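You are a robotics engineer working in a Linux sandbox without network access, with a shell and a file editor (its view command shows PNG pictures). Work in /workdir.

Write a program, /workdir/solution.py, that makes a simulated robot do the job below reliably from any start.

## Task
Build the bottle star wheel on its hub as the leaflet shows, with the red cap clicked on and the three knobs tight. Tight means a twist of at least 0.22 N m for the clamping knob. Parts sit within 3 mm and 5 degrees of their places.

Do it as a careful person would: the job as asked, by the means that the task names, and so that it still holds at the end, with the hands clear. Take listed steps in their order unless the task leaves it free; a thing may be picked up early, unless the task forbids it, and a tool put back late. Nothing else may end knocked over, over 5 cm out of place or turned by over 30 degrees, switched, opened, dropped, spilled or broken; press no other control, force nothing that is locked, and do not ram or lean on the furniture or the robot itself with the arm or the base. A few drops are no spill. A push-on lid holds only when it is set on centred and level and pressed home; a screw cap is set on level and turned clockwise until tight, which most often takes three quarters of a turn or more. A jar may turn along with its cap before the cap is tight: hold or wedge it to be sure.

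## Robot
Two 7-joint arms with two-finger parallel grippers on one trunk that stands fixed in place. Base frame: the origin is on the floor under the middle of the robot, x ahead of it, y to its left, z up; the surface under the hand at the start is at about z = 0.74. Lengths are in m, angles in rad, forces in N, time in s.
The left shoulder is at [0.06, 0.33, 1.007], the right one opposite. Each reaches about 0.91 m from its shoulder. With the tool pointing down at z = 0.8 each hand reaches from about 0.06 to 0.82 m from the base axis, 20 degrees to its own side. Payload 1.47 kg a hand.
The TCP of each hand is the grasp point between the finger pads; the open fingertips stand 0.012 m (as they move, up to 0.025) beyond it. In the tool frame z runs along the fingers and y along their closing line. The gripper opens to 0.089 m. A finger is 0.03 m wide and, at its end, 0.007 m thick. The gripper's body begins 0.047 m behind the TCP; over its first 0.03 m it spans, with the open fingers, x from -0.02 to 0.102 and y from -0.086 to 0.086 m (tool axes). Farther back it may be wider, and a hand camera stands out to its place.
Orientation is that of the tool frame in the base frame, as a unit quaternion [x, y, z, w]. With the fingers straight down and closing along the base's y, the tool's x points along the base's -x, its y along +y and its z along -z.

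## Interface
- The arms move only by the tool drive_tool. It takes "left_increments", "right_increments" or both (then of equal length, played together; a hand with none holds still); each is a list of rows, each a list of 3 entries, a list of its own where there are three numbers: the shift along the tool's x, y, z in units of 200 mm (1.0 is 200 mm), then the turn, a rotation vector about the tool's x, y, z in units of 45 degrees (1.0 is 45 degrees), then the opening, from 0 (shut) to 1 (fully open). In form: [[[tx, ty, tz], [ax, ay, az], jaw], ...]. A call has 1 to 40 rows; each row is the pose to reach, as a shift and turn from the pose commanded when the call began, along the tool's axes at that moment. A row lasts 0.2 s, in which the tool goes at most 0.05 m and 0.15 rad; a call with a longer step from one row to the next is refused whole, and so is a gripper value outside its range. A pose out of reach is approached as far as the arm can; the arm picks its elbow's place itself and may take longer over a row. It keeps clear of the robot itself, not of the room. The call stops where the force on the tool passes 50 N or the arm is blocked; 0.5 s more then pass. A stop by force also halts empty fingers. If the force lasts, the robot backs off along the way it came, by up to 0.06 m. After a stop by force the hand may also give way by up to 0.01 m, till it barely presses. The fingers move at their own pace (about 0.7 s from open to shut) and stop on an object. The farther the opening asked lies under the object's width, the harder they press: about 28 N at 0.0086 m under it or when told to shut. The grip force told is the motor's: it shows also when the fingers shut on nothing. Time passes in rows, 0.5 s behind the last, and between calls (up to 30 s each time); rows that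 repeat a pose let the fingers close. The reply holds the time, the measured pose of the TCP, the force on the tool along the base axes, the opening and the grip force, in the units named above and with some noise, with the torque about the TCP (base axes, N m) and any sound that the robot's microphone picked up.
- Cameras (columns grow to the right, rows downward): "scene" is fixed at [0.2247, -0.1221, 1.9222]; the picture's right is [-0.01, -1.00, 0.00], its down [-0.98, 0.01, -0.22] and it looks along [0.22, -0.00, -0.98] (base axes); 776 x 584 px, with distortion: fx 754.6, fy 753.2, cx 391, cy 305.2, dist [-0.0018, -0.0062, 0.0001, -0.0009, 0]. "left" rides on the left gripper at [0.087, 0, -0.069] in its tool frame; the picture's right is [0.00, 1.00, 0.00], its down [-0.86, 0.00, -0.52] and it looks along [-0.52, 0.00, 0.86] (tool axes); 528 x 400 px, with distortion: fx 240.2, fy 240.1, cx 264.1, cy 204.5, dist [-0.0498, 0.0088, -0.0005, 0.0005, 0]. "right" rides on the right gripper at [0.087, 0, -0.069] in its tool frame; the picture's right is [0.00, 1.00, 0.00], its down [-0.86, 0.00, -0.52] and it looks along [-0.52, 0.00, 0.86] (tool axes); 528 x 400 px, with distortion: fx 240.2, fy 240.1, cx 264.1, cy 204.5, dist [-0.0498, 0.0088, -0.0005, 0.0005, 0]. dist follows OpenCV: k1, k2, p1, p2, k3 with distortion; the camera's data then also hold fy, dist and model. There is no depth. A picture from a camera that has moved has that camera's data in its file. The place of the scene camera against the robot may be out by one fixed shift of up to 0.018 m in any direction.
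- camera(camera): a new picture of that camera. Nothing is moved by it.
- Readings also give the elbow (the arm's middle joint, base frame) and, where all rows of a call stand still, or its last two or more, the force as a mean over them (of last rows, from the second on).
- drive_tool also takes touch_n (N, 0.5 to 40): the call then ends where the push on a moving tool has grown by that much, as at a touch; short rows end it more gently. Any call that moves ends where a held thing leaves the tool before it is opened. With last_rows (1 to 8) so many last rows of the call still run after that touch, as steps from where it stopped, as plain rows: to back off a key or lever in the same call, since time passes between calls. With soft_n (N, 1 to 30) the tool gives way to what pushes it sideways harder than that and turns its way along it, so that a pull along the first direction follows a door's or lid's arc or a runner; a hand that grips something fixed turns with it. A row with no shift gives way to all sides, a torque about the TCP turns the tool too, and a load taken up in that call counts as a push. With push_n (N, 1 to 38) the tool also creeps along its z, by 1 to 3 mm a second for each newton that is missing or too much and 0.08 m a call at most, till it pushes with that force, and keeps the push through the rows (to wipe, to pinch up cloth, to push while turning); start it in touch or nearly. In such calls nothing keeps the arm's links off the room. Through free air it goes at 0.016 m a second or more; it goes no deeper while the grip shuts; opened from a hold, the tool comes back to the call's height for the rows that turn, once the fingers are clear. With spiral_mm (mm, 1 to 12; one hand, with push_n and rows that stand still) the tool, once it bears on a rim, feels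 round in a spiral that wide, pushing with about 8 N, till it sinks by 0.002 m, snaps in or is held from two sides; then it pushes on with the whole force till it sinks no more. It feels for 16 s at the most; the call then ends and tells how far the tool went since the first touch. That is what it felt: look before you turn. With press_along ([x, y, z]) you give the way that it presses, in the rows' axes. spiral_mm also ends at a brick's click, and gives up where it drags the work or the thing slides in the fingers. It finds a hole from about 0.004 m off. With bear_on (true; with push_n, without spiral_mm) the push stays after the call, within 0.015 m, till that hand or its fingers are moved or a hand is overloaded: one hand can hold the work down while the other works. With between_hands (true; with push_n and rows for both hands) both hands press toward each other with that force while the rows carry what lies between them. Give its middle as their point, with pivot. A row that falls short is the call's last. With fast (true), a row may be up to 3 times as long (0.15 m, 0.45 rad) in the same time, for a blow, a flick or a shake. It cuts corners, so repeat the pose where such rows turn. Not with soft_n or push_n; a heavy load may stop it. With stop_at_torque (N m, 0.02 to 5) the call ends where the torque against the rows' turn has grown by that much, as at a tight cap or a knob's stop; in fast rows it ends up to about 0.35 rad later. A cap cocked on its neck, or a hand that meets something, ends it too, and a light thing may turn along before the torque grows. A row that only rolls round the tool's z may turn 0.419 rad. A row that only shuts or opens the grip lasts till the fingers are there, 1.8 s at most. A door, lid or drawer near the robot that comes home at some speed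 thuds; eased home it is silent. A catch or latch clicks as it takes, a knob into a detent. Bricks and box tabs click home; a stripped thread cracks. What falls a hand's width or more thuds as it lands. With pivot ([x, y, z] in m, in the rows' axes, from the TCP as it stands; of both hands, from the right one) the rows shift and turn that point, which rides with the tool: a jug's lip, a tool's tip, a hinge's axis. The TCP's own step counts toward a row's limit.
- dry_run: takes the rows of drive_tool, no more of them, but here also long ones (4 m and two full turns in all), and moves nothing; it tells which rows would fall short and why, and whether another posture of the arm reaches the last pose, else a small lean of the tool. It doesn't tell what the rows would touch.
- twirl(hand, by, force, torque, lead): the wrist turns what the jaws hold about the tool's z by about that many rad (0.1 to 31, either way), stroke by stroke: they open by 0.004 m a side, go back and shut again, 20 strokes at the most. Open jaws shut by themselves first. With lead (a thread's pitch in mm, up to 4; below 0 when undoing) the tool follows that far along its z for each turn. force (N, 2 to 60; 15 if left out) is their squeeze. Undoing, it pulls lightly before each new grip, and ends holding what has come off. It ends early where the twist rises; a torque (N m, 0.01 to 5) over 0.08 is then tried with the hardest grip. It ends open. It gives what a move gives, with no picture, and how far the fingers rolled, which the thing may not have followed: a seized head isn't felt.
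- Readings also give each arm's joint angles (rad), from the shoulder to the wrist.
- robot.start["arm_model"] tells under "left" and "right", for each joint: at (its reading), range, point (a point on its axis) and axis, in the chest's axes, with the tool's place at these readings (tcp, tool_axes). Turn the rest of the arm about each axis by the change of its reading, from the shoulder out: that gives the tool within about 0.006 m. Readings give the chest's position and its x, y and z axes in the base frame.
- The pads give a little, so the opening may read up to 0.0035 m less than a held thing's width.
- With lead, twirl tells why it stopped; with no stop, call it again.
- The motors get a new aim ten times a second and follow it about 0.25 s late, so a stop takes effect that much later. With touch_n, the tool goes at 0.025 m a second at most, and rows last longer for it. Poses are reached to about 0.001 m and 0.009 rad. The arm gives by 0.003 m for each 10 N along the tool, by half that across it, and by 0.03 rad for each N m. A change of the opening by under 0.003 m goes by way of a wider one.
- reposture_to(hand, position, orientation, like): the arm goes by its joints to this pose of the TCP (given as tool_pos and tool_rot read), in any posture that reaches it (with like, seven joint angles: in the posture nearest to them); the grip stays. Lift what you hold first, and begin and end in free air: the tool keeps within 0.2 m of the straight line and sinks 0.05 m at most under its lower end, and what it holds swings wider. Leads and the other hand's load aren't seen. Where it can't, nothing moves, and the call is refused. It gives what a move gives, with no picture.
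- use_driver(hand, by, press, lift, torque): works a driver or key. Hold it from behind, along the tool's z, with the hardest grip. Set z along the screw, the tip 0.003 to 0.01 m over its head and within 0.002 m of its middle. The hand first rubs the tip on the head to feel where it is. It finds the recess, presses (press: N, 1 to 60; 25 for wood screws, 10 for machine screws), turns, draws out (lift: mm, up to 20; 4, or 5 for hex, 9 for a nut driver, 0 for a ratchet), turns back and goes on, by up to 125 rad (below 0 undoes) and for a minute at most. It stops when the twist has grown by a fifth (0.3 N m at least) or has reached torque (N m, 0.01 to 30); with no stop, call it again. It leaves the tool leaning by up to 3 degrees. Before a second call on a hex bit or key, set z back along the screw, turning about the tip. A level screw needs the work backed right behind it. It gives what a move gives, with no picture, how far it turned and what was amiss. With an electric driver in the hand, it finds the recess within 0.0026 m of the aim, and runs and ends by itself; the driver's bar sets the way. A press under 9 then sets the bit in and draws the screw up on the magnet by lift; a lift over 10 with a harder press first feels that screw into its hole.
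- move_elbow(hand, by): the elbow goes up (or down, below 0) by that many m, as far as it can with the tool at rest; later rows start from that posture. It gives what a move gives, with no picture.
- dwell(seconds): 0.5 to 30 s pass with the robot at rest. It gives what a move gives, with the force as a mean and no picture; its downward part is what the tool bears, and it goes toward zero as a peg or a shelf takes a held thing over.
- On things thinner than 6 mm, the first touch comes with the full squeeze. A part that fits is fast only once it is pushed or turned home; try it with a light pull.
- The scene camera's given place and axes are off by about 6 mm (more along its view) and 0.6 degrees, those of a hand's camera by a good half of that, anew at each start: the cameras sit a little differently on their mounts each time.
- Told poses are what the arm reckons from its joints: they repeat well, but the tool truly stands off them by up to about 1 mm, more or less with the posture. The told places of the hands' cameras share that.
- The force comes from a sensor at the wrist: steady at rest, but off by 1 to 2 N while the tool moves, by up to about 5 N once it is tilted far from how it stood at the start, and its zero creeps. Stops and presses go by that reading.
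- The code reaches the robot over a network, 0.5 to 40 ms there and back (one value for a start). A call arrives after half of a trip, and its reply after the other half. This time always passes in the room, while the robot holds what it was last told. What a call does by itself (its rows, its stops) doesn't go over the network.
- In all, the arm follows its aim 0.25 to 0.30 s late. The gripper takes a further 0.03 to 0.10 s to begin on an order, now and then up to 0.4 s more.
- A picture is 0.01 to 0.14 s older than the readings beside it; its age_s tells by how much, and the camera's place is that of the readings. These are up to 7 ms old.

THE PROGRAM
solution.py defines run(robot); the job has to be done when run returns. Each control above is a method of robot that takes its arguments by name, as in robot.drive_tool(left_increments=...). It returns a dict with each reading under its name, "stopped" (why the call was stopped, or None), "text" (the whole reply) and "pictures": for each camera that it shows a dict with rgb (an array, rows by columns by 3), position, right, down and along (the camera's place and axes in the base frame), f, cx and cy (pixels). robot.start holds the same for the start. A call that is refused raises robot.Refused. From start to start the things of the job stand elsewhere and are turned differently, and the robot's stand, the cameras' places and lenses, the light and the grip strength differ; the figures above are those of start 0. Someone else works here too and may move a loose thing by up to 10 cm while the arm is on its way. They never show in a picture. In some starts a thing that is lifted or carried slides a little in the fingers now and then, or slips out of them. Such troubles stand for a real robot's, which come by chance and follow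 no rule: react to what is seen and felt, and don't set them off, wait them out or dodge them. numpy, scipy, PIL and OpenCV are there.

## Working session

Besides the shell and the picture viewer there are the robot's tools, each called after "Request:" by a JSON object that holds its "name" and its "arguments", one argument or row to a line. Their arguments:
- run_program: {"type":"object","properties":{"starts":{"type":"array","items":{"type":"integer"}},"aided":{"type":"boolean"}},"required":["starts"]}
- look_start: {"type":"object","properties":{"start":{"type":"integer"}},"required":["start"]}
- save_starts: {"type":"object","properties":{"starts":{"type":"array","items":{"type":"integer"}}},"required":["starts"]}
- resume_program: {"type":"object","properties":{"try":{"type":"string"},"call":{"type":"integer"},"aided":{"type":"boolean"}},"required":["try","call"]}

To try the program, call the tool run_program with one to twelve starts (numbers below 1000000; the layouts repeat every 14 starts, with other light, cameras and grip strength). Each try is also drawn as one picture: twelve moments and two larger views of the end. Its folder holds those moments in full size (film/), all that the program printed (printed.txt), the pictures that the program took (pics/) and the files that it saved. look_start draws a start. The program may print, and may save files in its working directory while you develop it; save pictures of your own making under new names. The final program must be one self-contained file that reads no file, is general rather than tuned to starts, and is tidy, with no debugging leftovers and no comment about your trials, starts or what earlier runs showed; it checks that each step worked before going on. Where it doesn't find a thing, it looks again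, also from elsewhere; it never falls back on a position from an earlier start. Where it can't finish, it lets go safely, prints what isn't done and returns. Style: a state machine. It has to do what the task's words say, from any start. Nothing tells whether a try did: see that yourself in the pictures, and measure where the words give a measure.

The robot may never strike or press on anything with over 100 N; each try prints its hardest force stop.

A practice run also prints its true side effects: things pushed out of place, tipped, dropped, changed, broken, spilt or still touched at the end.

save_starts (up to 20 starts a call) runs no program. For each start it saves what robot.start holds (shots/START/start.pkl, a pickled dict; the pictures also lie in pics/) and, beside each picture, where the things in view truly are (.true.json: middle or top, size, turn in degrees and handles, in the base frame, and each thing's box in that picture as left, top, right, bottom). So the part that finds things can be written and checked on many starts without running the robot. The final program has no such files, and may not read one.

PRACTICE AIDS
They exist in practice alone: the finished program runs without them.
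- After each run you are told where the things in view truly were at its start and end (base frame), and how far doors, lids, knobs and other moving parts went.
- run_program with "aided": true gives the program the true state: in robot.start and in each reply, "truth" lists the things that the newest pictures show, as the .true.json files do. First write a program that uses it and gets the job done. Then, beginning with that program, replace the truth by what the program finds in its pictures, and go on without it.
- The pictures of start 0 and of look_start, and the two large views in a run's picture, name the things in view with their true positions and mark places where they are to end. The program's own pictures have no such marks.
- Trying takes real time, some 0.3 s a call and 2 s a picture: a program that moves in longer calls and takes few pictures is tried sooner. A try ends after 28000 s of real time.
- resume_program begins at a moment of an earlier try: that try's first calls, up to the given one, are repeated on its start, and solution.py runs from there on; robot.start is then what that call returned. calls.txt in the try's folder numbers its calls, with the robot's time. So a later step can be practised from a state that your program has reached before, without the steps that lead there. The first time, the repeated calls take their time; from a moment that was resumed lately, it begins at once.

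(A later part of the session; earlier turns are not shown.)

```bash
cd /workdir && cat dev/src/40_plan.py
```

```text
# ---------------------------------------------------------------- room for the hand

MARGINS = (1, 2, 3, 5, 8)     # mm that the hand keeps off things when it grips or lets go
TRAVEL_MARGIN = 25            # mm that it keeps off them on its way
TRAVEL_FLOOR = 0.085          # its height over the table on its way, clear of a standing pad
JAW_GAP = 0.005               # between each open finger and the part
LEEWAYS = [(JAW_GAP, 2), (0.0025, 1)]     # that gap and the least margin: as a rule, and in a tight spot


@lru_cache(maxsize=None)
def gripper_points(millimetres):
    """Points all over the hand at this opening, close together on the fingers."""
    points = []
    for box in gripper_boxes(millimetres * MM):
        spacing = 4 * MM if box[2] > -0.02 else 8 * MM if box[2] > -0.1 else 16 * MM
        steps = [np.linspace(-1, 1, int(2 * half / spacing) + 2) for half in box[3:]]
        grid = np.stack(np.meshgrid(*steps), -1).reshape(-1, 3)
        points.append(box[:3] + grid[np.abs(grid).max(1) == 1] * box[3:])
    return np.vstack(points)


def hand_points(*openings):
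    return np.vstack([gripper_points(round(opening / MM)) for opening in openings])


class Room:
    """The heights that the hand has to stay above, grown sideways by several margins."""

    def __init__(self, things, wall):
        heights = relief(things) / MM
        heights = np.where(heights > 0, np.minimum(heights + 1.5, 255), 0).astype(np.uint8)
        heights |= cv2.resize(np.uint8(wall) * 255, heights.shape[::-1], interpolation=cv2.INTER_NEAREST)
        self.grown = {margin: cv2.dilate(heights, round_brush(margin)) for margin in (0, *MARGINS)}
        self.grown[TRAVEL_MARGIN] = cv2.dilate(heights, np.ones((2 * TRAVEL_MARGIN,) * 2))

    def lack(self, points, margin):
        """How far the points have to rise to be clear; below zero if they are."""
        return (TABLE_Z + MM * self.grown[margin][cells(points, MM)] - points[..., 2]).max(-1)

    def clearance(self, points):
        """The widest margin that the points keep, 0 if they would touch something."""
        points = points[points[:, 2] < TABLE_Z + 0.26]
        return next((margin for margin in MARGINS[::-1] if self.lack(points, margin) <= 0), 0)

    def height(self, pose, points, floor):
        """The height of the tool at which these points of it travel safely."""
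        points = apply(pose, points[::3])
        return pose[2, 3] + max(self.lack(points, TRAVEL_MARGIN), TABLE_Z + floor - points[:, 2].min()) + 0.02

    def reaches(self, arm, pose, points, floor=TRAVEL_FLOOR):
        """Whether the arm reaches the pose, and with some to spare the height over it at which it travels."""
        rise = max(0, self.height(pose, points, floor) - pose[2, 3])
        return all(arm.posture(shifted(pose, UP * height)) is not None for height in (rise + 0.01, 0))

    def route(self, arm, start, joints, goal, points, floor, pace=1.0, spare=SPARE):
        """A way up, across and down to the goal that the arm can follow, and its joints there."""
        step, turn = 0.04 * pace, 0.13 * pace
        for detour, spins in product((False, True), (0, 1, -1)):
            stops = [start] + line(start, goal, 0.1 if detour else step, 0.5 if detour else turn, spins)
            stops = [start, *(arm.eased(stop, floor > 0) for stop in stops), goal] if detour else stops
            across = [start] + [pose for pair in zip(stops, stops[1:]) for pose in line(*pair, 1.01 * step, 1.01 * turn)]
            heights = np.array([max(pose[2, 3], self.height(pose, points, floor)) for pose in across])
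            apart = np.abs(np.arange(len(across)) - np.arange(len(across))[:, None])
            heights = (heights - 0.018 * np.maximum(apart - 1, 0)).max(1)
            across = [shifted(pose, UP * (height - pose[2, 3])) for pose, height in zip(across, heights)]
            path = (line(start, across[0], 0.025, turn) + across[:1]) * bool(heights[0] > start[2, 3] + 0.005)
            path += across[1:] + line(across[-1], goal, 0.025, turn) * bool(heights[-1] > goal[2, 3])
            trail = arm.follow(joints, path, spare)
            if trail:
                return path, trail[-1]
        return None, None


# ---------------------------------------------------------------- grips

class Pinch:
    """Two opposite places where a shape can be squeezed, in mm and degrees.

    The fingers close across width along one of the azimuths (any, if None), on a patch
    of this breadth round the centre between two heights.  In a grip for fitting the
    part, the fingertips cross its axis at the height tip; in each of the stances the
    tool slants by so much from that axis, and stands so far aside of it.
    """

    def __init__(self, width, heights, tip=None, azimuths=None, centre=(0, 0), breadth=0, stances=((0, 0),)):
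        self.width, self.tip, self.azimuths, self.stances = width * MM, tip, azimuths, stances
        self.centre = np.r_[centre, 0] * MM
        self.patch = np.array(list(product(np.linspace(-breadth / 2, breadth / 2, 3), np.arange(*heights, 1.0)))) * MM

    def frames(self, pose):
        """Frames on the part whose y is a closing line, for the part at this pose."""
        level = np.degrees(np.arctan2(pose[2, 1], pose[2, 0])) + 90 if abs(pose[2, 2]) < 0.99 else -np.degrees(heading(pose))
        return [upright(self.centre, (azimuth - 90) * DEG) for azimuth in self.azimuths or level + np.arange(0, 360, 15)]

    def rests(self, leans):
        """The leans of those frames at which the part has one of these leans."""
        return leans


class EndPinch(Pinch):
    """The two ends of a round part that lies; from this pinch it can only be laid down again."""

    def frames(self, pose):
        top = upright(UP * self.width / 2, np.arctan2(pose[2, 1], pose[2, 0])) @ about("y", np.pi / 2)
        return [top @ about("z", turn) for turn in (np.pi / 2, -np.pi / 2)]

    def rests(self, leans):
        return [0] if 90 in leans else []


PINCHES = {SPACER: [Pinch(20, (1, 30), 18), EndPinch(30, (-9, 10), breadth=10)],
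           PAD: [Pinch(7.5, (55, 70), 57.5, (0, 180), (6.05, 0), 24), Pinch(25.4, (3, 70), 57.5, (90, 270), (6.05, 0), 7),
                 Pinch(20.3, (3, 54), None, (0, 180), (-0.35, 0), 15), Pinch(15.8, (3, 54), None, (90, 270), (-7.55, 0), 5)],
           DISC: [Pinch(39.5, (7, 20), 11)],
           CAP: [Pinch(29.6, (1, 16), 5)],
           WASHER: [Pinch(21.6, (0, 3), -2.5), Pinch(21.6, (0, 3), 3, stances=((0, 0), (0, 10), (0, -10), (20, 12), (-20, -12)))],
           KNOB: [Pinch(30, (28, 41), 31, range(30, 360, 60)), Pinch(33, (28, 41)), Pinch(15.6, (1, 27))]}
RIGHTINGS = [(0,), (90, -90), (180,)]     # leans at which a part may be set down, the best first
TOPPLING = [(50, -50)]                    # a washer is let go aslant, and falls flat


class Plan:
    """A move of a thing by an arm; hold is the tool's pose on the thing, seat is where it is fitted."""

    def __init__(self, arm, thing, hold, width, gap, goal, seat=None, droop=0.0, way=()):
        self.arm, self.thing, self.hold, self.width, self.opening = arm, thing, hold, width, width + 2 * gap
        self.goal, self.seat, self.droop, self.way = goal, seat, droop, list(way)
        self.lookout = []     # the tool's way from beside the thing to just over it

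    def points(self):
        """The hand and its load, along the tool's axes."""
        return np.vstack([hand_points(self.width), apply(inverse(self.hold), self.thing.shape.skin)])


def way_out(tool):
    """The direction nearest to straight up in which open fingers keep their gap from a part."""
    return unit(UP - tool[2, 1] * tool[:3, 1])


def slides_off(shape, pose, hold, width, gap=JAW_GAP):
    """Whether the fingers squeeze nothing but the pinch, and open ones pass the part on their way out."""
    shut, parted = (apply(hold, hand_points(opening)[::2]) for opening in (width + 2 * MM, width + 2 * gap))
    rising = parted + np.arange(0, 2 * shape.reach, 5 * MM)[:, None, None] * (way_out(pose @ hold) @ pose[:3, :3])
    near = [points[np.linalg.norm(points - shape.middle, axis=-1) < shape.reach + 2 * MM] for points in (shut, rising)]
    return shape.distance(near[0]).min(initial=1) > -0.6 * MM and shape.distance(near[1]).min(initial=1) > 1.2 * MM


def fitting_grips(thing):
    """Grips from which the thing can be fitted: rank, hold, width."""
    ways = [(pinch, *stance) for pinch in PINCHES[thing.shape] if pinch.tip is not None for stance in pinch.stances]
    for rank, (pinch, slant, aside) in enumerate(ways):
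        tool = frame(UP * pinch.tip * MM) @ about("y", np.pi + slant * DEG) @ frame((aside * MM, 0, -fingertip(pinch.width)))
        for base in pinch.frames(thing.pose):
            yield rank, base @ tool, pinch.width


def turning_grips(thing, room, leans, gap=JAW_GAP, margin=2):
    """Grips from which the thing can be set down at one of these leans: score, hold, width, axes."""
    shape, offsets = thing.shape, np.array(list(product(np.arange(-40, 41, 2), np.arange(-70, 71, 2)))) * MM
    for pinch in PINCHES[shape]:
        gaps = pinch.width / 2 + np.array([MM, gap + MM, gap + 0.007])
        tips = np.array(list(product(np.linspace(-0.016, 0.016, 5), [*gaps, *-gaps], (0, -0.006, -0.013, -0.025))))
        knuckles = hand_points(pinch.width + 2 * gap)[::3] - UP * fingertip(pinch.width)
        knuckles = knuckles[np.abs(knuckles[:, 2] + 0.06) < 0.02]
        for slant, rest in product(np.arange(-180, 180, 15), pinch.rests(leans)):
            tool = about("y", np.pi + slant * DEG)
            if not -47 < wrapped(slant + rest, 360) < 62:
                continue
            patch = pinch.patch @ tool[np.ix_((0, 2), (0, 2))] - offsets[:, None]
            covered = (np.abs(patch[..., 0]) < 0.014) & (patch[..., 1] < -0.5 * MM) & (patch[..., 1] > -0.03)
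            usable = covered.sum(1) >= min(14, len(pinch.patch) - 3)
            patch, covered, places = patch[usable], covered[usable], np.insert(offsets[usable], 1, 0, 1)
            middle = (patch * covered[..., None]).sum(1) / covered.sum(1)[:, None]
            scores = np.minimum(covered.sum(1) / 3, 16) - 150 * np.linalg.norm(middle + (0, 0.01), axis=1)
            for base in pinch.frames(thing.pose):
                source, axes = thing.pose @ base @ tool, (about("y", rest * DEG) @ inverse(base))[:3, :3]
                tilts = np.array([np.degrees(np.arctan2(source[2, 0], -source[2, 2])), wrapped(slant + rest, 360)])
                if abs(source[2, 1]) > 0.5 or not -47 < tilts[0] < 62:
                    continue
                fingers, landed = tips + places[:, None], shape.resting(axes, np.zeros(2), 0) @ base @ tool
                drops = np.maximum(2 * MM - apply(landed, fingers)[..., 2].min(1), 0)     # only a part that is to lie may drop
                free = (room.lack(apply(source, fingers), margin + 1) < -1.5 * MM) & (drops <= 8 * MM * bool(rest))
                free[free] = shape.distance(apply(base @ tool, fingers[free])).min(1, initial=1) > 0.3 * MM
                free[free] = room.lack(apply(source, knuckles + places[free, None]), margin + 1) <= 0
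                if free.any():
                    ranks = np.where(free, scores - drops / MM, -np.inf)
                    hold = base @ tool @ frame(places[ranks.argmax()] - UP * fingertip(pinch.width))
                    yield ranks.max() - 0.002 * np.sum((tilts - 5) ** 2), hold, pinch.width, axes


# ---------------------------------------------------------------- handling a star plate

# A plate is held by the tip of one arm, where it would swivel if it were carried level.
# So it is tipped up as it is lifted, laid on the far stud, and levelled on that.
PLATE_WIDTH = 0.028
HINGE = frame((0.103, 0, 0.006))
STUD_TOP = 0.112
STUD_CIRCLE = 0.042


def drooped(angle):
    return HINGE @ about("y", -angle) @ inverse(HINGE)


def tipping(room, pose, hold, droop):
    """The tool's way from the grip until the plate hangs clear, even if it swivels."""
    path, rise = [], 0.0
    for angle in np.arange(3, 67, 3) * DEG:
        skin = apply(pose @ drooped(angle), PLATE.skin)
        rise = max(rise, room.lack(skin, 0) + 2 * MM, apply(pose, PLATE.skin)[:, 2].min() - skin[:, 2].min())
        path.append(shifted(pose @ drooped(min(angle, droop)) @ hold, UP * rise))
    return path


def levelling(level, hold, droop, swivel, prop=STUD_CIRCLE):
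    """The tool's way while the plate, hanging at droop + swivel, is levelled on a prop so far past its middle."""
    path = []
    for share in np.linspace(1, 0, int((droop + swivel) / (3 * DEG)) + 2):
        angle = share * (droop + swivel)
        length = HINGE[0, 3] + prop + 0.025 * np.sin(angle) + np.interp(angle, (60 * DEG, 85 * DEG), (0, 0.018))
        hinge = (-prop, 0, 0) + apply(about("y", -angle), (min(length, HINGE[0, 3] + PLATE.radius + 2 * MM), 0, HINGE[2, 3]))
        path.append(level @ frame(hinge - HINGE[:3, 3]) @ drooped(share * droop) @ hold)
    return path


def hanging_points(hold, droop):
    plates = [apply(inverse(hold) @ drooped(angle * DEG - droop), PLATE.skin) for angle in (droop / DEG, 45, 66, 85)]
    return np.vstack([hand_points(PLATE_WIDTH), *plates])


# ---------------------------------------------------------------- choosing the next move

class Seat:
    """Where a part belongs; it meets its guide entry mm higher, and is let go drop mm higher."""

    def __init__(self, shape, pose, entry, drop):
        self.shape, self.pose, self.entry, self.drop = shape, pose, entry * MM, drop * MM

    def turns(self):
        return np.arange(self.shape.fold or 24) * 2 * np.pi / (self.shape.fold or 24)

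    def bears(self, thing, higher=2 * MM):
        """Whether the thing stands upright over this seat, at most so much higher than it belongs."""
        shift = thing.pose[:3, 3] - self.pose[:3, 3]
        return (thing.shape is self.shape and np.linalg.norm(shift[:2]) < 2.5 * MM
                and -3 * MM < shift[2] < higher and lean(thing.pose) < 4 * DEG)


class Planner:
    """Plans on what is known of the table; after setbacks chance has a say, so that other ways get tried."""

    def __init__(self, arms, things, wall, top, setbacks):
        self.things, self.wall, self.top, self.setbacks = things, wall, top, setbacks
        self.arms = arms[::-1] if setbacks % 3 == 2 else arms
        self.hub = next(thing for thing in things if thing.shape is HUB)
        self.random = np.random.default_rng(setbacks)
        self.rooms = {}
        self.gap, self.margin = LEEWAYS[0]

    def chance(self):
        return self.random.normal(0, 0.5 * np.clip(self.setbacks - 1, 0, 4))

    def room(self, without=None):
        if without not in self.rooms:
            self.rooms[without] = Room([thing for thing in self.things if thing is not without], self.wall)
        return self.rooms[without]

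    def covered(self, thing):
        others = [other for other in self.things if other.loose and other is not thing
                  and np.linalg.norm(other.middle - thing.middle) < other.shape.reach + thing.shape.reach]
        top = thing.middle + 0.85 * (thing.skin - thing.middle)
        return bool(others) and (TABLE_Z + relief(others)[cells(top, MM)] - top[:, 2]).max() > 8 * MM

    def next_move(self, seats):
        for self.gap, self.margin in LEEWAYS:
            for plan in filter(None, self.moves(seats)):
                return plan
        raise Trouble(f"there is no way to fit a {seats[0].shape.name}")

    def moves(self, seats):
        """The fitting of a part if one can be fitted, else the moves that make way for that."""
        shape, arm = seats[0].shape, self.arms[0]
        away = {thing: np.linalg.norm((thing.middle - self.hub.middle)[:2]) for thing in self.things if thing.loose}
        loose = sorted(away, key=lambda thing: away[thing] + 0.2 * self.chance())
        parts = [thing for thing in loose if thing.shape is shape]
        small = [thing for thing in loose if thing.shape is not PLATE]

        def crowding(things):
            return (other for other in small if other not in things and other.moves < 2 and any(
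                other.shape.distance(apply(inverse(other.pose), thing.skin)).min() < 0.06 for thing in things))

        if shape is PLATE:
            under = [thing for thing in small if away[thing] < 0.135 + 0.025 * (lean(thing.pose) > 30 * DEG)
                     + 0.06 * all(other.posture(tool_down(thing.middle + 0.2 * UP, np.pi / 2 * other.side)) is None for other in self.arms)]
            return chain(map(self.setting_down, chain(under, crowding(under))),
                         (self.laying(thing, seats[0]) for thing in parts), map(self.setting_down, crowding(parts)))
        parts.sort(key=lambda thing: arm.posture(tool_down(thing.middle, np.pi / 2 * arm.side)) is None)
        return chain((self.fitting(thing, seats) for thing in parts), map(self.setting_down, chain(parts, crowding(parts))))

    def lookout(self, arm, grip, opening):
        """A way from beside a grip to just over it, so that the camera sees the part from two places."""
        room, points = self.room(), hand_points(opening + 0.03)
        over, ways = shifted(grip @ frame((0, 0, -0.025)), UP * 0.02), []
        for aside in ((0, 0.07), (0, -0.07), (0, 0.04), (0, -0.04), (0.05, 0), (-0.05, 0)):
            steps = [over] + line(over, over @ frame((*aside, 0)), 0.012, 1)
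            rises = np.maximum.accumulate([max(0, room.lack(apply(step, points), 8) + 0.012) for step in steps])
            beside, above, near = (shifted(steps[k], UP * rises[j]) for k, j in ((-1, -1), (0, -1), (0, 0)))
            cost = beside[2, 3] + 0.2 * np.linalg.norm(beside[:3, 3] - arm.shoulder) - 1.5 * np.linalg.norm(aside)
            ways.append((cost, [beside] + line(beside, above, 0.025, 0.1) + line(above, near, 0.02, 0.1)))
        for _, way in sorted(ways, key=lambda entry: entry[0]):
            if room.reaches(arm, way[0], points) and arm.follow(arm.posture(way[0]), way + line(way[-1], grip, 0.02, 0.1)):
                return way
        return []

    def workable(self, plan):
        """Whether the arm can look at the part first, and can rise with it at both ends of the move."""
        room, grip = self.room(plan.thing), plan.thing.pose @ plan.hold
        if plan.way or all(room.reaches(plan.arm, pose, plan.points()) for pose in (grip, plan.goal @ plan.hold)):
            plan.lookout = self.lookout(plan.arm, grip, plan.opening)
        return bool(plan.lookout)

    def fitting(self, thing, seats):
        if lean(thing.pose) > 30 * DEG or self.covered(thing):
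            return None
        room, options = self.room(thing), []
        seats = [seat for seat in seats if seat.bears(thing, seat.entry)] or seats
        for rank, hold, width in fitting_grips(thing):
            points = hand_points(width, width + 2 * self.gap)
            source = room.clearance(apply(thing.pose @ hold, points))
            if source < self.margin or not slides_off(thing.shape, thing.pose, hold, width, self.gap):
                continue
            for number, seat in enumerate(seats):
                for turn in seat.turns()[::1 if thing.shape.fold else 2 + 2 * (rank > 0)]:
                    goal = seat.pose @ upright(UP * seat.drop, turn)
                    target = room.clearance(apply(goal @ hold, points))
                    swing = abs(wrapped(heading(goal @ hold) - heading(thing.pose @ hold)))
                    score = min(source, 5) + min(target, 5) + (source + target) / 8 - 0.4 * swing
                    score -= 2 * min(rank, 1 + rank / 4) + 0.5 * number + 4 * abs((thing.pose @ hold)[2, 1]) + self.chance()
                    if target >= 1:
                        options.append((score, hold, width, goal, seat))
        options.sort(key=lambda option: -option[0])
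        for arm in self.arms:
            reaches = lru_cache(None)(lambda key: arm.posture(np.frombuffer(key).reshape(4, 4)) is not None)
            for _, hold, width, goal, seat in options:
                plan = Plan(arm, thing, hold, width, self.gap, goal, seat)
                if all(reaches(np.round(pose @ hold, 4).tobytes()) for pose in (thing.pose, goal)) and self.workable(plan):
                    return plan
        return None

    def free_spots(self, thing):
        """Clear places on the table within reach of the arm that is nearest the hub, the handiest first."""
        grid = centres(Finder.CELL)
        free = self.top & (self.room(thing).grown[2][cells(grid, MM)] == 0)
        space = cv2.distanceTransform(np.uint8(free), cv2.DIST_L2, 5)[::6, ::6].ravel() * Finder.CELL
        spots = grid[::6, ::6].reshape(-1, 2)
        away, moved = (np.linalg.norm(spots - other.middle[:2], axis=1) for other in (self.hub, thing))
        shoulder = min((arm.shoulder for arm in self.arms), key=lambda point: np.linalg.norm(point - self.hub.middle))
        good = ((space > thing.shape.radius + 0.016) & (away > 0.15 + thing.shape.reach) & (spots[:, 0] < self.hub.middle[0] + 0.15)
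                & (np.linalg.norm(spots - shoulder[:2], axis=1) < 0.65) & (moved >= 0.06 * (lean(thing.pose) < 12 * DEG)))
        cost = away + 0.5 * moved - 8 * np.minimum(space, 0.05)
        return spots[good][np.argsort(cost[good])]

    def landing(self, arm, thing, hold, width, axes):
        """A pose on a free spot at which the arm can set the thing down and grip it anew, or None."""
        room, holds = self.room(thing), [(hold, width)]
        landed = Thing(thing.shape, thing.shape.resting(axes, AREA.mean(0), TABLE_Z))
        if axes[2, 2] < 0.1:
            grips = sorted(turning_grips(landed, Room([], self.wall & False), RIGHTINGS[int(axes[2, 2] < -0.9)]),
                           key=lambda grip: -grip[0])
            holds += islice(((grip[1], grip[2]) for grip in grips if slides_off(thing.shape, landed.pose, *grip[1:3])), 1)
            if len(holds) == 1:
                return None
        points = np.vstack([apply(grip, hand_points(size, size + 2 * JAW_GAP)) for grip, size in holds] + [thing.shape.skin])
        facing = heading(thing.pose @ hold) - heading(landed.pose @ hold)
        floor = TABLE_Z + max(0, TABLE_Z - apply(landed.pose, points)[:, 2].min())
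        for spot in self.free_spots(thing)[:360:3]:
            for turn in (0, 30, -30, 60, -60, 90, -90, 120, -120, 150, -150, 180):
                goal = thing.shape.resting(about("z", facing + turn * DEG)[:3, :3] @ axes, spot, floor)
                if room.lack(apply(shifted(goal, UP * 1.5 * MM), points), 8) <= 0 and all(
                        room.reaches(arm, goal @ grip, apply(inverse(grip), points)) for grip, _ in holds):
                    return goal
        return None

    def setting_down(self, thing):
        """A move to a free spot that leaves the thing upright, or at least no worse than it is."""
        if self.covered(thing) or thing.moves > 5:
            return None
        room = self.room(thing)
        for leans in TOPPLING if thing.shape is WASHER else RIGHTINGS[:1 + round(lean(thing.pose) / (90 * DEG))]:
            grips = sorted(turning_grips(thing, room, leans, self.gap, self.margin), key=lambda grip: 3 * self.chance() - grip[0])
            within = lru_cache(None)(lambda k: [arm for arm in self.arms if arm.posture(thing.pose @ grips[k][1]) is not None])
            usable = ((arm, *grip[1:]) for least in (self.margin + 1, self.margin) for k, grip in enumerate(grips)
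                      if within(k) and self.graspable(thing, *grip[1:], least) for arm in within(k))
            for arm, hold, width, axes in islice(usable, 60):
                plan = Plan(arm, thing, hold, width, self.gap, thing.pose)
                if self.workable(plan):
                    plan.goal = self.landing(arm, thing, hold, width, axes)
                    if plan.goal is not None:
                        return plan
        return None

    def graspable(self, thing, hold, width, axes, margin):
        """Whether the fingers get round the thing with this margin, and off it once it has these axes."""
        grip = thing.pose @ hold
        points = apply(grip, hand_points(width, width + 2 * self.gap))
        return (all(self.room(thing).lack(points + way_out(grip) * rise, margin) <= 0 for rise in (0, 0.012, 0.024, 0.036))
                and all(slides_off(thing.shape, pose, hold, width, self.gap) for pose in (thing.pose, frame(axes=axes))))

    def laying(self, thing, seat):
        """The fitting of a plate, tipped as far as an arm can manage."""
        room, points = self.room(thing), hand_points(PLATE_WIDTH, PLATE_WIDTH + 2 * JAW_GAP)
        droops = np.roll(np.radians((55, 45, 30, 15, 0)), -(self.setbacks // 4))
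        for droop, flip, steepest, arm in product(droops, (0, np.pi), np.radians((80, 60)), self.arms):
            options = []
            for tip, side, deep in product(np.radians(range(0, 360, 60)), np.radians((60, 180, 300)), (-0.001, 0.002, 0.007)):
                hold = frame((0.111, 0, fingertip(PLATE_WIDTH) - deep)) @ about("y", np.pi) @ about("z", flip)
                source, goal = thing.pose @ about("z", tip), seat.pose @ about("z", side)
                drop = max(seat.drop, room.lack(apply(goal @ hold, points), 2))
                clear = room.clearance(apply(source @ hold, points))
                if (clear >= 2 or deep < 0 and room.lack(apply(source @ hold, points), 2) < 2 * MM) and drop < 0.01:
                    cost = abs(wrapped(heading(goal) - heading(source))) - 0.3 * clear
                    cost += 300 * abs(deep - (0.002 if droop > 40 * DEG else 0.007)) + self.chance()
                    options.append((cost, source, shifted(goal, UP * drop), hold))
            for _, source, goal, hold in sorted(options, key=lambda option: option[0]):
                way = self.plate_way(arm, room, source, goal, hold, droop, steepest)
                if way:
                    thing.pose, plan = source, Plan(arm, thing, hold, PLATE_WIDTH, JAW_GAP, goal, seat, droop, way)
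                    if self.workable(plan):
                        return plan
        return None

    def plate_way(self, arm, room, source, goal, hold, droop, steepest):
        """The tool's whole way with a plate, if the arm can keep to it even with the plate hanging so steeply."""
        level = shifted(goal, UP * (self.hub.pose[2, 3] + STUD_TOP - goal[2, 3]))
        up, down = tipping(room, source, hold, droop), levelling(level, hold, droop, 60 * DEG - droop)
        joints, hanging = arm.posture(source @ hold), hanging_points(hold, droop)
        ends = (up[-1], down[0], levelling(level, hold, droop, steepest - droop)[0])
        if joints is None or arm.posture(goal @ hold) is None or not all(room.reaches(arm, pose, hanging, 0) for pose in ends):
            return None
        if room.clearance(np.vstack([apply(shifted(pose, UP * 3 * MM), hand_points(PLATE_WIDTH)) for pose in up[::3] + down[::3]])) < 1:
            return None
        trail, down = arm.follow(joints, up), down + line(down[-1], goal @ hold, 0.02, 0.1)
        across, joints = room.route(arm, up[-1], trail[-1], down[0], hanging, 0) if trail else (None, None)
        return up + across + down if across and arm.follow(joints, down) else None


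def leaflet(hub):
    """The seats of each step of the leaflet, for a hub at this pose."""
    def on_studs(shape, height, drop):
        return [Seat(shape, hub @ frame(np.r_[stud, height] * MM), STUD_TOP / MM - height, drop) for stud in STUDS]

    def on_post(shape, height, entry, drop):
        return [Seat(shape, hub @ frame(UP * height * MM), entry - height, drop)]

    slots = [Seat(PAD, hub @ about("z", angle * DEG) @ frame((0.0699, 0, 0.035)), 54, 0.5) for angle in range(30, 360, 60)]
    return [on_post(PLATE, 35, 112, 1), on_studs(SPACER, 47, 0.5), on_post(PLATE, 77, 112, 1), slots,
            on_post(DISC, 89, 112, 0.5), on_post(CAP, 110, 120, 0), on_studs(WASHER, 95, 4.5), on_studs(KNOB, 97.6, 0)]
```

```bash
cd /workdir && cp dev/final_043.py solution.py && cat dev/src/50_build.py
```

```text
# ---------------------------------------------------------------- the state machine

MOST_SETBACKS = 10     # since a part was last fitted
MOST_MOVES = 30        # likewise
MOST_SURVEYS = 10
PAD_MIDDLE = frame((0, 0, 0.018))     # where the fingers squeeze a part, along the tool's axes
KNOB_TORQUE = 0.35     # N m, safely over the 0.22 that count as tight
KNOB_PITCH = 1.5       # mm


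def grip_doubt(tool, pose, spreads):
    """A prior for a held thing, from spreads along and about the tool's axes in mm and degrees."""
    back, lever = tool[:3, :3].T, (tool @ PAD_MIDDLE - pose)[:3, 3]
    link = np.block([[back, back @ np.cross(lever, np.eye(3))], [np.zeros((3, 3)), back]])
    return link.T @ np.diag(1 / (np.array(spreads) * ([MM] * 3 + [DEG] * 3)) ** 2) @ link


class Builder:
    """Each state is a method that does one step, checks it and returns the next state."""

    def __init__(self, robot):
        self.bench = Bench(robot)
        self.plan = self.load = self.source = None     # the move in hand, the part held, and where it lay
        self.surveys = self.setbacks = self.moves = 0

    @property
    def arm(self):
        return self.bench.arms[0]

    def run(self, state):
        while state:
            try:
                DEV.note("==", state.__name__)  #dev
                state = state()
            except Exception as trouble:
                DEV.note("TROUBLE", trouble, "" if isinstance(trouble, Trouble) else _tb.format_exc())  #dev
                print(f"Setback: {trouble}.")
                self.setbacks += 1
                state = self.recover

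    # -- finding and choosing

    def survey(self):
        if self.surveys == MOST_SURVEYS:
            return self.finish
        self.surveys += 1
        self.bench.survey(self.surveys - 1)
        return self.examine

    def examine(self):
        """A close look at each part that is doubtful or not upright, and wherever a missing one may be."""
        bench = self.bench
        for thing in [thing for thing in bench.things if thing.loose and thing.shape in SMALL]:
            if thing in bench.things and (thing.merit < SURE or lean(thing.pose) > 12 * DEG):
                DEV.note("examine", thing.shape.name, thing.pose, thing.merit)  #dev
                bench.find_again(thing)
        for spot in bench.unsure[:6]:
            if bench.missing(SMALL):
                DEV.note("examine spot", spot, [s.name for s in bench.missing(SMALL)])  #dev
                bench.inspect(np.r_[spot, TABLE_Z])
        DEV.things("KNOWN", bench.things)  #dev
        return self.survey if bench.missing(PARTS) and self.surveys == 1 else self.choose

    def choose(self):
        bench, self.plan = self.bench, None
        DEV.snapshot(self)  #dev
        seats, self.moves = bench.seats(), self.moves + 1
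        if any(thing.shape is CAP for thing in bench.fitted) and not bench.rig.snapped:
            return self.click_cap
        if not seats or self.moves > MOST_MOVES or len(bench.fitted) >= STOP_AFTER:
            return self.finish
        parts = [thing for thing in bench.things if thing.loose and thing.shape is seats[0].shape]
        if not parts:
            return self.survey
        for thing, seat in product(parts, seats):
            if seat.bears(thing) and thing.merit > SURE and thing.shape not in (CAP, KNOB):
                return self.fitted(thing, seat)
        self.plan = bench.planner(self.setbacks).next_move(seats)
        DEV.note("PLAN", self.plan.arm.hand, self.plan.thing.shape.name, self.plan.thing.pose, "->", self.plan.goal, "seat" if self.plan.seat else "table", "w", self.plan.width * 1e3, "droop", self.plan.droop / DEG, "tool", self.plan.thing.pose @ self.plan.hold, "tilt", np.degrees(np.arcsin((self.plan.thing.pose @ self.plan.hold)[2, 0])))  #dev
        return self.approach

    def fitted(self, thing, seat):
        self.bench.count_as_fitted(thing, seat)
        self.plan, self.setbacks, self.moves = None, 0, 0
        return self.uncover if thing.shape is PLATE and self.source is not None else self.choose

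    def uncover(self):
        """A star plate may have hidden the riser that it lay on."""
        if self.bench.missing([RISER, RISER]):
            self.bench.inspect(self.source[:3, 3], large=[RISER, RISER])
        return self.choose

    # -- taking a part

    def approach(self):
        """Goes over the part and makes sure of its place."""
        bench, plan = self.bench, self.plan
        arm, thing = plan.arm, plan.thing
        bench.use(arm)
        arm.jaw = (plan.opening + 0.03) / FULL_OPEN
        beside, *across = plan.lookout
        bench.travel(arm, beside, then=across + line(across[-1], thing.pose @ plan.hold, 0.02, 0.1) + plan.way)
        views, others = [arm.look()], bench.others(thing)
        if arm.drive(across + across[-1:]):
            raise Trouble(f"the hand met something over the {thing.shape.name}")
        views.append(arm.look())
        fits = [fit(thing.shape, thing.pose @ about("z", turn * DEG), views, others, doubt(3, 0.7, 5), (8, 4, 2))
                for turn in (range(-30, 30, 10) if thing.shape is DISC else [0])]
        pose = max(fits, key=lambda entry: entry[1])[0]
        score = max(merit(thing.shape, pose, views[1:], others), merit(thing.shape, pose, views, others) - 0.25)
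        change = twist_to(thing.pose, pose)
        DEV.note("  seen", change * 1e3, score, np.array([entry[1] for entry in fits]))  #dev
        if score < 0.33 or not possible(thing.shape, pose, [other for other in others if other.shape is thing.shape]):
            bench.letdowns.append(thing.middle)
            raise Trouble(f"the {thing.shape.name} is not where it was")
        thing.pose = pose
        lack = bench.room(thing).lack(apply(pose @ plan.hold, hand_points(plan.opening)), 0)
        as_planned = np.linalg.norm(change[:3]) < 0.005 and abs(change[5]) < 15 * DEG and lack < 2 * MM
        return self.grip if as_planned else self.choose

    def grip(self):
        plan, arm = self.plan, self.arm
        grip = plan.thing.pose @ plan.hold
        way = way_out(grip)
        arm.slide(shifted(grip, way * (arm.aim[2, 3] - grip[2, 3]) / way[2]), 0.01, rest=1, jaw=plan.opening)
        stopped = arm.slide(grip, 0.005, rest=1, touch_n=6)
        if plan.thing.shape is WASHER and apply(inverse(plan.hold), WASHER.middle)[2] > fingertip(plan.width) and not stopped:
            arm.slide(shifted(grip, -UP * 0.006), 0.001, touch_n=3)     # down to what it lies on
        if stopped and arm.pose[2, 3] > grip[2, 3] + 1.5 * MM:
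            DEV.feel("  blocked", arm, stopped)  #dev
            raise Trouble(f"the fingers met something on the way down to the {plan.thing.shape.name}")
        arm.set_jaws(0)
        DEV.feel("  gripped", arm, stopped)  #dev
        if not -0.005 < arm.opening - plan.width < 0.0045:
            raise Trouble(f"the fingers did not close on the {plan.thing.shape.name} as they should")
        landed = inverse(grip) @ arm.pose
        plan.hold = plan.hold @ frame(landed[:3, 3] * (1, 0, 1))
        self.load, self.source = plan.thing, plan.thing.pose
        if plan.thing.shape in (CAP, KNOB) and plan.seat and plan.seat.bears(plan.thing, plan.seat.entry):
            return self.press_cap if plan.thing.shape is CAP else self.screw_knob
        return self.tip_plate if plan.thing.shape is PLATE else self.lift

    def lift(self):
        plan, arm = self.plan, self.arm
        self.carry(line(arm.aim, shifted(arm.aim, UP * 0.03), 0.008, 0.1))
        self.measure_hold(arm.look(), (0.6, 0.5, 0.6, 0.4, 1.2, 0.7))
        return self.align if plan.seat else self.set_down

    def carry(self, path, **options):
        stopped = self.arm.drive(path + path[-1:], **options)
        if stopped:
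            DEV.feel("  carry", self.arm, stopped)  #dev
            raise Trouble(f"the {self.load.shape.name} was held up or lost on its way")

    def measure_hold(self, view, spreads=(0.3, 0.3, 0.4, 0.2, 0.5, 0.4)):
        """Finds how the part sits in the fingers; it may have slid or turned there."""
        plan, shape = self.plan, self.load.shape
        if self.arm.opening < plan.width - 0.006:
            raise Trouble(f"the {shape.name} slipped out of the fingers")
        held = inverse(plan.hold)
        guesses = [(view.tool @ held, spreads, 0.1)]
        guesses += [(shifted(view.tool @ PAD_MIDDLE @ about("y", turn * DEG) @ inverse(PAD_MIDDLE) @ held, -UP * drop * MM),
                     (2, 0.5, 4, 0.5, 10, 1.5), 0) for drop, turn in product((0, 6), (0, -15, 15))]
        found = []
        for guess, widths, bonus in guesses:
            pose, score = fit(shape, guess, [view], (), grip_doubt(view.tool, guess, widths), (6, 3, 2))
            found.append((score + bonus, pose))
            if found[0][0] > 0.72:
                break
        score, pose = max(found, key=lambda entry: entry[0])
        DEV.note("  hold", twist_to(held, inverse(view.tool) @ pose) * 1e3, np.array([entry[0] for entry in found]))  #dev
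        if score < 0.3:
            raise Trouble(f"the {shape.name} does not show in the fingers")
        self.load.pose, plan.hold = pose, inverse(pose) @ view.tool

    # -- setting a part down on the table

    def set_down(self):
        bench, plan, arm, thing = self.bench, self.plan, self.arm, self.load
        above = shifted(plan.goal, UP * 0.02) @ plan.hold
        bench.travel(arm, above, plan.points(), thing, then=[plan.goal @ plan.hold])
        with suppress(Trouble):
            self.measure_hold(arm.look())
        arm.slide(shifted(plan.goal, UP * 0.008) @ plan.hold, 0.01)
        arm.slide(shifted(plan.goal, -UP * 0.01) @ plan.hold, 0.002, touch_n=3)
        DEV.feel("  landed", arm, arm.rig.readings["stopped"])  #dev
        DEV.note("  above table", (arm.pose @ inverse(plan.hold))[2, 3] * 1e3 - plan.goal[2, 3] * 1e3)  #dev
        thing.moves += 1
        thing.pose = plan.goal
        if lean(thing.pose) > 12 * DEG:
            return self.look_again
        self.let_go()
        views, others = [arm.look()], bench.others(thing)
        pose = fit(thing.shape, thing.pose, views, others, doubt(3, 0.5, 15, 0.7), (8, 4, 2))[0]
        score = merit(thing.shape, pose, views, others)
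        DEV.note("  set down", twist_to(thing.pose, pose) * 1e3, score)  #dev
        if score < SURE:
            return self.look_again
        thing.pose = pose
        return self.choose

    def let_go(self):
        """Opens the fingers, and rises until they are clear of everything."""
        arm, self.load = self.arm, None
        arm.set_jaws(max(self.plan.opening, arm.opening))
        lack = self.bench.room().lack(apply(arm.aim, hand_points(self.plan.opening + 0.03)), 8)
        arm.slide(shifted(arm.aim, UP * max(lack + 0.012, 0.035)), 0.012)
        arm.drive([arm.aim] * 2, jaw=self.plan.opening + 0.03)

    # -- fitting a small part

    def align(self):
        """Brings the part over its seat."""
        bench, plan, arm = self.bench, self.plan, self.arm
        above = shifted(plan.goal, UP * (plan.seat.entry - plan.seat.drop + 0.008)) @ plan.hold
        bench.travel(arm, above, plan.points(), self.load, then=line(above, plan.goal @ plan.hold, 0.02, 0.1))
        return self.insert

    def insert(self):
        """Measures the part and its seat in one picture, and lowers it; if it sticks, feels its way."""
        bench, plan, arm, shape = self.bench, self.plan, self.arm, self.load.shape
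        depth = plan.seat.entry - plan.seat.drop
        for attempt in range(4):
            view = arm.look()
            self.measure_hold(view)
            correction = bench.correction([view], self.load)
            entry, goal = (correction @ shifted(plan.goal, UP * rise) @ plan.hold for rise in (depth + 0.003, 0))
            arm.settle(entry)
            arm.slide(shifted(arm.aim, (goal - entry)[:3, 3]), 0.004, rest=1, touch_n=8)
            DEV.feel("  inserted", arm, arm.rig.readings["stopped"])  #dev
            DEV.note("  short", twist_to(goal, arm.pose) * 1e3)  #dev
            allowed = {WASHER: 0.005, CAP: 0.007, KNOB: 0.009}.get(shape, 0.002)
            if arm.pose[2, 3] - goal[2, 3] > allowed and shape is not WASHER:
                if arm.pose[2, 3] - goal[2, 3] < depth - 0.006:
                    arm.push(18, 8, soft_n=3)
                elif attempt:
                    arm.push(10, 2, spiral_mm=3)
                DEV.note("  short", twist_to(goal, arm.pose) * 1e3)  #dev
            seated = arm.pose[2, 3] - goal[2, 3] < max(allowed, 0.005) + 0.001
            if seated and shape is WASHER:
                with suppress(Trouble):
                    self.measure_hold(arm.look())
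                held = arm.pose @ inverse(plan.hold)
                seated = lean(held) < 12 * DEG and held[2, 3] < plan.goal[2, 3] + 0.007
            if seated:
                return {CAP: self.press_cap, KNOB: self.screw_knob}.get(shape, self.release)
            self.carry(line(arm.aim, shifted(arm.aim, UP * (entry[2, 3] + 0.005 - arm.aim[2, 3])), 0.006, 0.1))
        raise Trouble(f"the {shape.name} does not go onto its seat")

    def release(self):
        self.plan.thing.pose = frame(self.plan.seat.pose[:3, 3], self.plan.goal[:3, :3])
        self.let_go()
        return self.click_cap if self.plan.thing.shape is CAP and not self.bench.rig.snapped else self.check

    def press_cap(self):
        self.arm.push(18, 8)
        return self.release

    def click_cap(self):
        """The cap was not heard to snap on, or it has popped up again: the shut fingertips press it home."""
        bench, arm = self.bench, self.arm
        cap = next(thing for thing in bench.things if thing.shape is CAP)
        tops = [tool_down(apply(cap.pose, UP * CAP.height), heading(arm.pose) + np.pi + turn * DEG)
                for turn in (0, 45, -45, 90, -90, 180)]
        top = next((top for top in tops if bench.room().reaches(arm, top, hand_points(0))), tops[0])
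        bench.travel(arm, shifted(top, UP * 0.06), then=[top])
        for newtons in (18, 30):
            self.feel_down_to(top, newtons)
            if bench.rig.snapped:
                return self.check if cap.loose else self.choose
        raise Trouble("the red cap did not click on")

    def screw_knob(self):
        """Turns the knob till it is tight and down on its seat; if it binds higher up, backs it off."""
        plan, arm, seat = self.plan, self.arm, self.plan.seat.pose[:3, 3]
        plan.thing.pose, self.load, by = shifted(plan.goal, UP * 0.005), None, 10.4
        for _ in range(12):
            stopped = self.bench.rig.call("twirl", hand=arm.hand, by=by, force=20, torque=KNOB_TORQUE, lead=np.copysign(KNOB_PITCH, by))
            DEV.feel("  twirled", arm, stopped)  #dev
            arm.aim, by = arm.pose, 10.4
            arm.drive([arm.aim] * 2, jaw=plan.width + 0.018)
            top = tool_down(seat + UP * KNOB.height, heading(arm.pose) + np.pi)
            if "rose to the torque" in (stopped or ""):
                if self.feel_down_to(top) < 0.003:
                    self.let_go()
                    return self.fitted(plan.thing, plan.seat)
                by = -2 * np.pi
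            arm.settle(shifted(top, UP * (fingertip(plan.width) - 0.0055)), 0.6 * MM)
        raise Trouble("the knob does not come tight on its seat")

    def feel_down_to(self, top, newtons=0):
        """How much higher than this pose the shut fingertips meet something; they press on it with this force."""
        arm, opening, touch = self.arm, self.arm.opening, shifted(top, UP * fingertip(0))
        arm.slide(shifted(touch, UP * 0.016), 0.008, rest=1)
        arm.set_jaws(0)
        arm.slide(shifted(touch, -UP * 0.004), 0.0015, touch_n=4)
        height = arm.pose[2, 3] - touch[2, 3]
        if newtons:
            arm.push(newtons, 8)
        DEV.feel("  felt top %.1f" % (height * 1e3), arm, arm.rig.readings["stopped"])  #dev
        arm.slide(shifted(touch, UP * 0.016), 0.008, rest=1)
        arm.set_jaws(opening)
        return height

    def check(self):
        """Sees that the part sits on its seat."""
        bench, thing = self.bench, self.plan.thing
        views, others = [self.arm.look()], bench.others(thing)
        for closer in (False, True):
            views = bench.views_round(thing.middle) if closer else views
            expected = bench.correction(views, thing) @ thing.pose
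            pose = fit(thing.shape, expected, views, others, doubt(0.7, 1, 10, 2), (5, 3, 2))[0]
            score, error = merit(thing.shape, pose, views, others), twist_to(expected, pose)
            DEV.note("  CHECK", thing.shape.name, error * 1e3, score)  #dev
            if score > 0.33 and np.linalg.norm(error[:3]) < 0.0025 and np.linalg.norm(error[3:5]) < 4 * DEG:
                return self.fitted(thing, self.plan.seat)
        raise Trouble(f"the {thing.shape.name} does not sit on its seat")

    # -- fitting a star plate

    def measure_swivel(self, swivels=None):
        """Finds how the plate sits in the fingers; gives how far it has swivelled there, if that shows."""
        plan, view, found = self.plan, self.arm.look(), []
        if self.arm.opening < 0.015:
            raise Trouble("the star plate slipped out of the fingers")
        for swivel in swivels or range(0, int(95 - plan.droop / DEG), 8):
            guess = view.tool @ inverse(plan.hold) @ drooped(swivel * DEG)
            found.append(fit(PLATE, guess, [view], (), grip_doubt(view.tool, guess, (4, 1, 4, 1, 8, 2)), (24, 12, 6, 3, 2)))
            if found[-1][1] > 0.55:
                break
        pose, score = max(found, key=lambda entry: entry[1])
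        hold = inverse(pose) @ view.tool
        swivel = turn_of((hold @ inverse(plan.hold))[:3, :3])[1]
        DEV.note("  swivel", swivel / DEG, twist_to(plan.hold, drooped(swivel) @ hold) * 1e3, np.array([entry[1] for entry in found]), "op", self.arm.opening * 1e3)  #dev
        if score < 0.3:
            return None
        self.load.pose, plan.hold = pose, drooped(swivel) @ hold
        return swivel

    def on_stud_tops(self):
        return shifted(self.plan.goal, UP * (TABLE_Z + STUD_TOP - self.plan.goal[2, 3]))

    def lay_plate(self, level, prop, least):
        """Brings the hanging plate over a place, sees how steeply it hangs, and levels it there on its prop."""
        bench, plan, arm = self.bench, self.plan, self.arm
        down, points = levelling(level, plan.hold, plan.droop, least, prop), hanging_points(plan.hold, plan.droop)
        over = shifted(down[0], UP * max(0, bench.room(self.load).height(down[0], points, 0) - down[0][2, 3]))
        bench.travel(arm, over, points, self.load, 0, line(over, down[0], 0.025, 0.1) + down, 0.6)
        for _ in range(3):
            swivel = self.measure_swivel()
            swivel = max(least, 85 * DEG - plan.droop if swivel is None else swivel + 5 * DEG)
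            down = levelling(level, plan.hold, plan.droop, swivel, prop)
            over = shifted(down[0], UP * max(0, over[2, 3] - down[0][2, 3]))
            self.carry(line(arm.aim, over, 0.012, 0.06))
            if not arm.drive(line(over, down[0], 0.005, 0.1) + down[:1], touch_n=8):
                return arm.drive(down + down[-1:], touch_n=12)
            DEV.feel("  plate met", arm)  #dev
            self.carry(line(arm.aim, over, 0.01, 0.1))
        raise Trouble("the star plate meets something on its way down")

    def tip_plate(self):
        self.carry(tipping(self.bench.room(self.load), self.source, self.plan.hold, self.plan.droop))
        self.measure_swivel()
        return self.level_plate

    def level_plate(self):
        stopped = self.lay_plate(self.on_stud_tops(), STUD_CIRCLE, 60 * DEG - self.plan.droop)
        if stopped:
            DEV.feel("  levelling", self.arm, stopped)  #dev
            raise Trouble("the star plate does not come level on the studs")
        return self.lower_plate

    def lower_plate(self):
        plan, arm = self.plan, self.arm
        for attempt in range(4):
            if self.measure_swivel((0, 4, -4, 8)) is None:
                raise Trouble("the star plate does not show in the fingers")
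            entry, goal = shifted(self.on_stud_tops(), UP * MM) @ plan.hold, plan.goal @ plan.hold
            arm.settle(entry)
            arm.slide(shifted(arm.aim, (goal - entry)[:3, 3]), 0.004, rest=1, touch_n=12)
            DEV.feel("  lowered", arm, arm.rig.readings["stopped"])  #dev
            DEV.note("  short", twist_to(goal, arm.pose) * 1e3)  #dev
            if arm.pose[2, 3] < (goal[2, 3] + 0.005 if attempt < 2 else entry[2, 3] - 0.016):
                return self.release
            self.carry(line(arm.aim, shifted(arm.aim, UP * (entry[2, 3] - arm.aim[2, 3])), 0.004, 0.1))
        raise Trouble("the star plate does not go onto the studs")

    # -- setbacks and the end

    def recover(self):
        """Frees the hand, and goes on with a new look at the part that was being handled."""
        if self.load:
            with suppress(Trouble):
                self.arm.set_jaws(0)
            if self.arm.opening > 0.002:
                return self.put_back
            self.load.pose, self.load = self.arm.pose @ inverse(self.plan.hold), None
        if self.setbacks > MOST_SETBACKS:
            return self.finish
        return self.look_again if self.plan else self.survey

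    def put_back(self):
        """Returns the part to where it lay; a second time, or a plate on the studs, it lowers it in place."""
        plan, arm, thing = self.plan, self.arm, self.load
        source, self.source = self.source, None
        thing.pose = arm.pose @ inverse(plan.hold)
        if source is not None and thing.shape is not PLATE:
            plan.goal, plan.seat = source, None
            return self.set_down
        if source is not None and not plan.seat.bears(thing, plan.seat.entry + 0.01):
            self.lay_plate(source, PLATE.radius, 0)
        else:
            self.load = None
            arm.slide(shifted(arm.aim, UP * (TABLE_Z - arm.aim[2, 3])), 0.005, touch_n=5)
        thing.pose = arm.pose @ inverse(plan.hold)
        return self.look_again

    def look_again(self):
        """Looks for the part round where it was last, and then over the whole table."""
        thing, fell = self.plan.thing, self.plan.thing.middle[2] > TABLE_Z + 0.06
        self.let_go()
        self.plan = None
        self.bench.find_again(thing)
        lost = self.bench.missing([thing.shape] * PARTS.count(thing.shape))
        return self.survey if lost or fell and thing.shape is PLATE else self.choose

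    def finish(self):
        """Takes the hands out of the way, and tells how things stand."""
        bench = self.bench
        with suppress(Trouble):
            if self.plan:
                self.let_go()
        for arm in bench.arms:
            with suppress(Trouble):
                bench.park(arm)
        done = [thing.shape.name for thing in bench.fitted if thing.shape is not CAP or bench.rig.snapped]
        left = Counter(shape.name for shape in PARTS) - Counter(done)
        print("Not fitted: " + ", ".join(f"{count} x {name}" for name, count in left.items()) if left else "The star wheel is built.")


def run(robot):
    builder = Builder(robot)
    builder.run(builder.survey)
```

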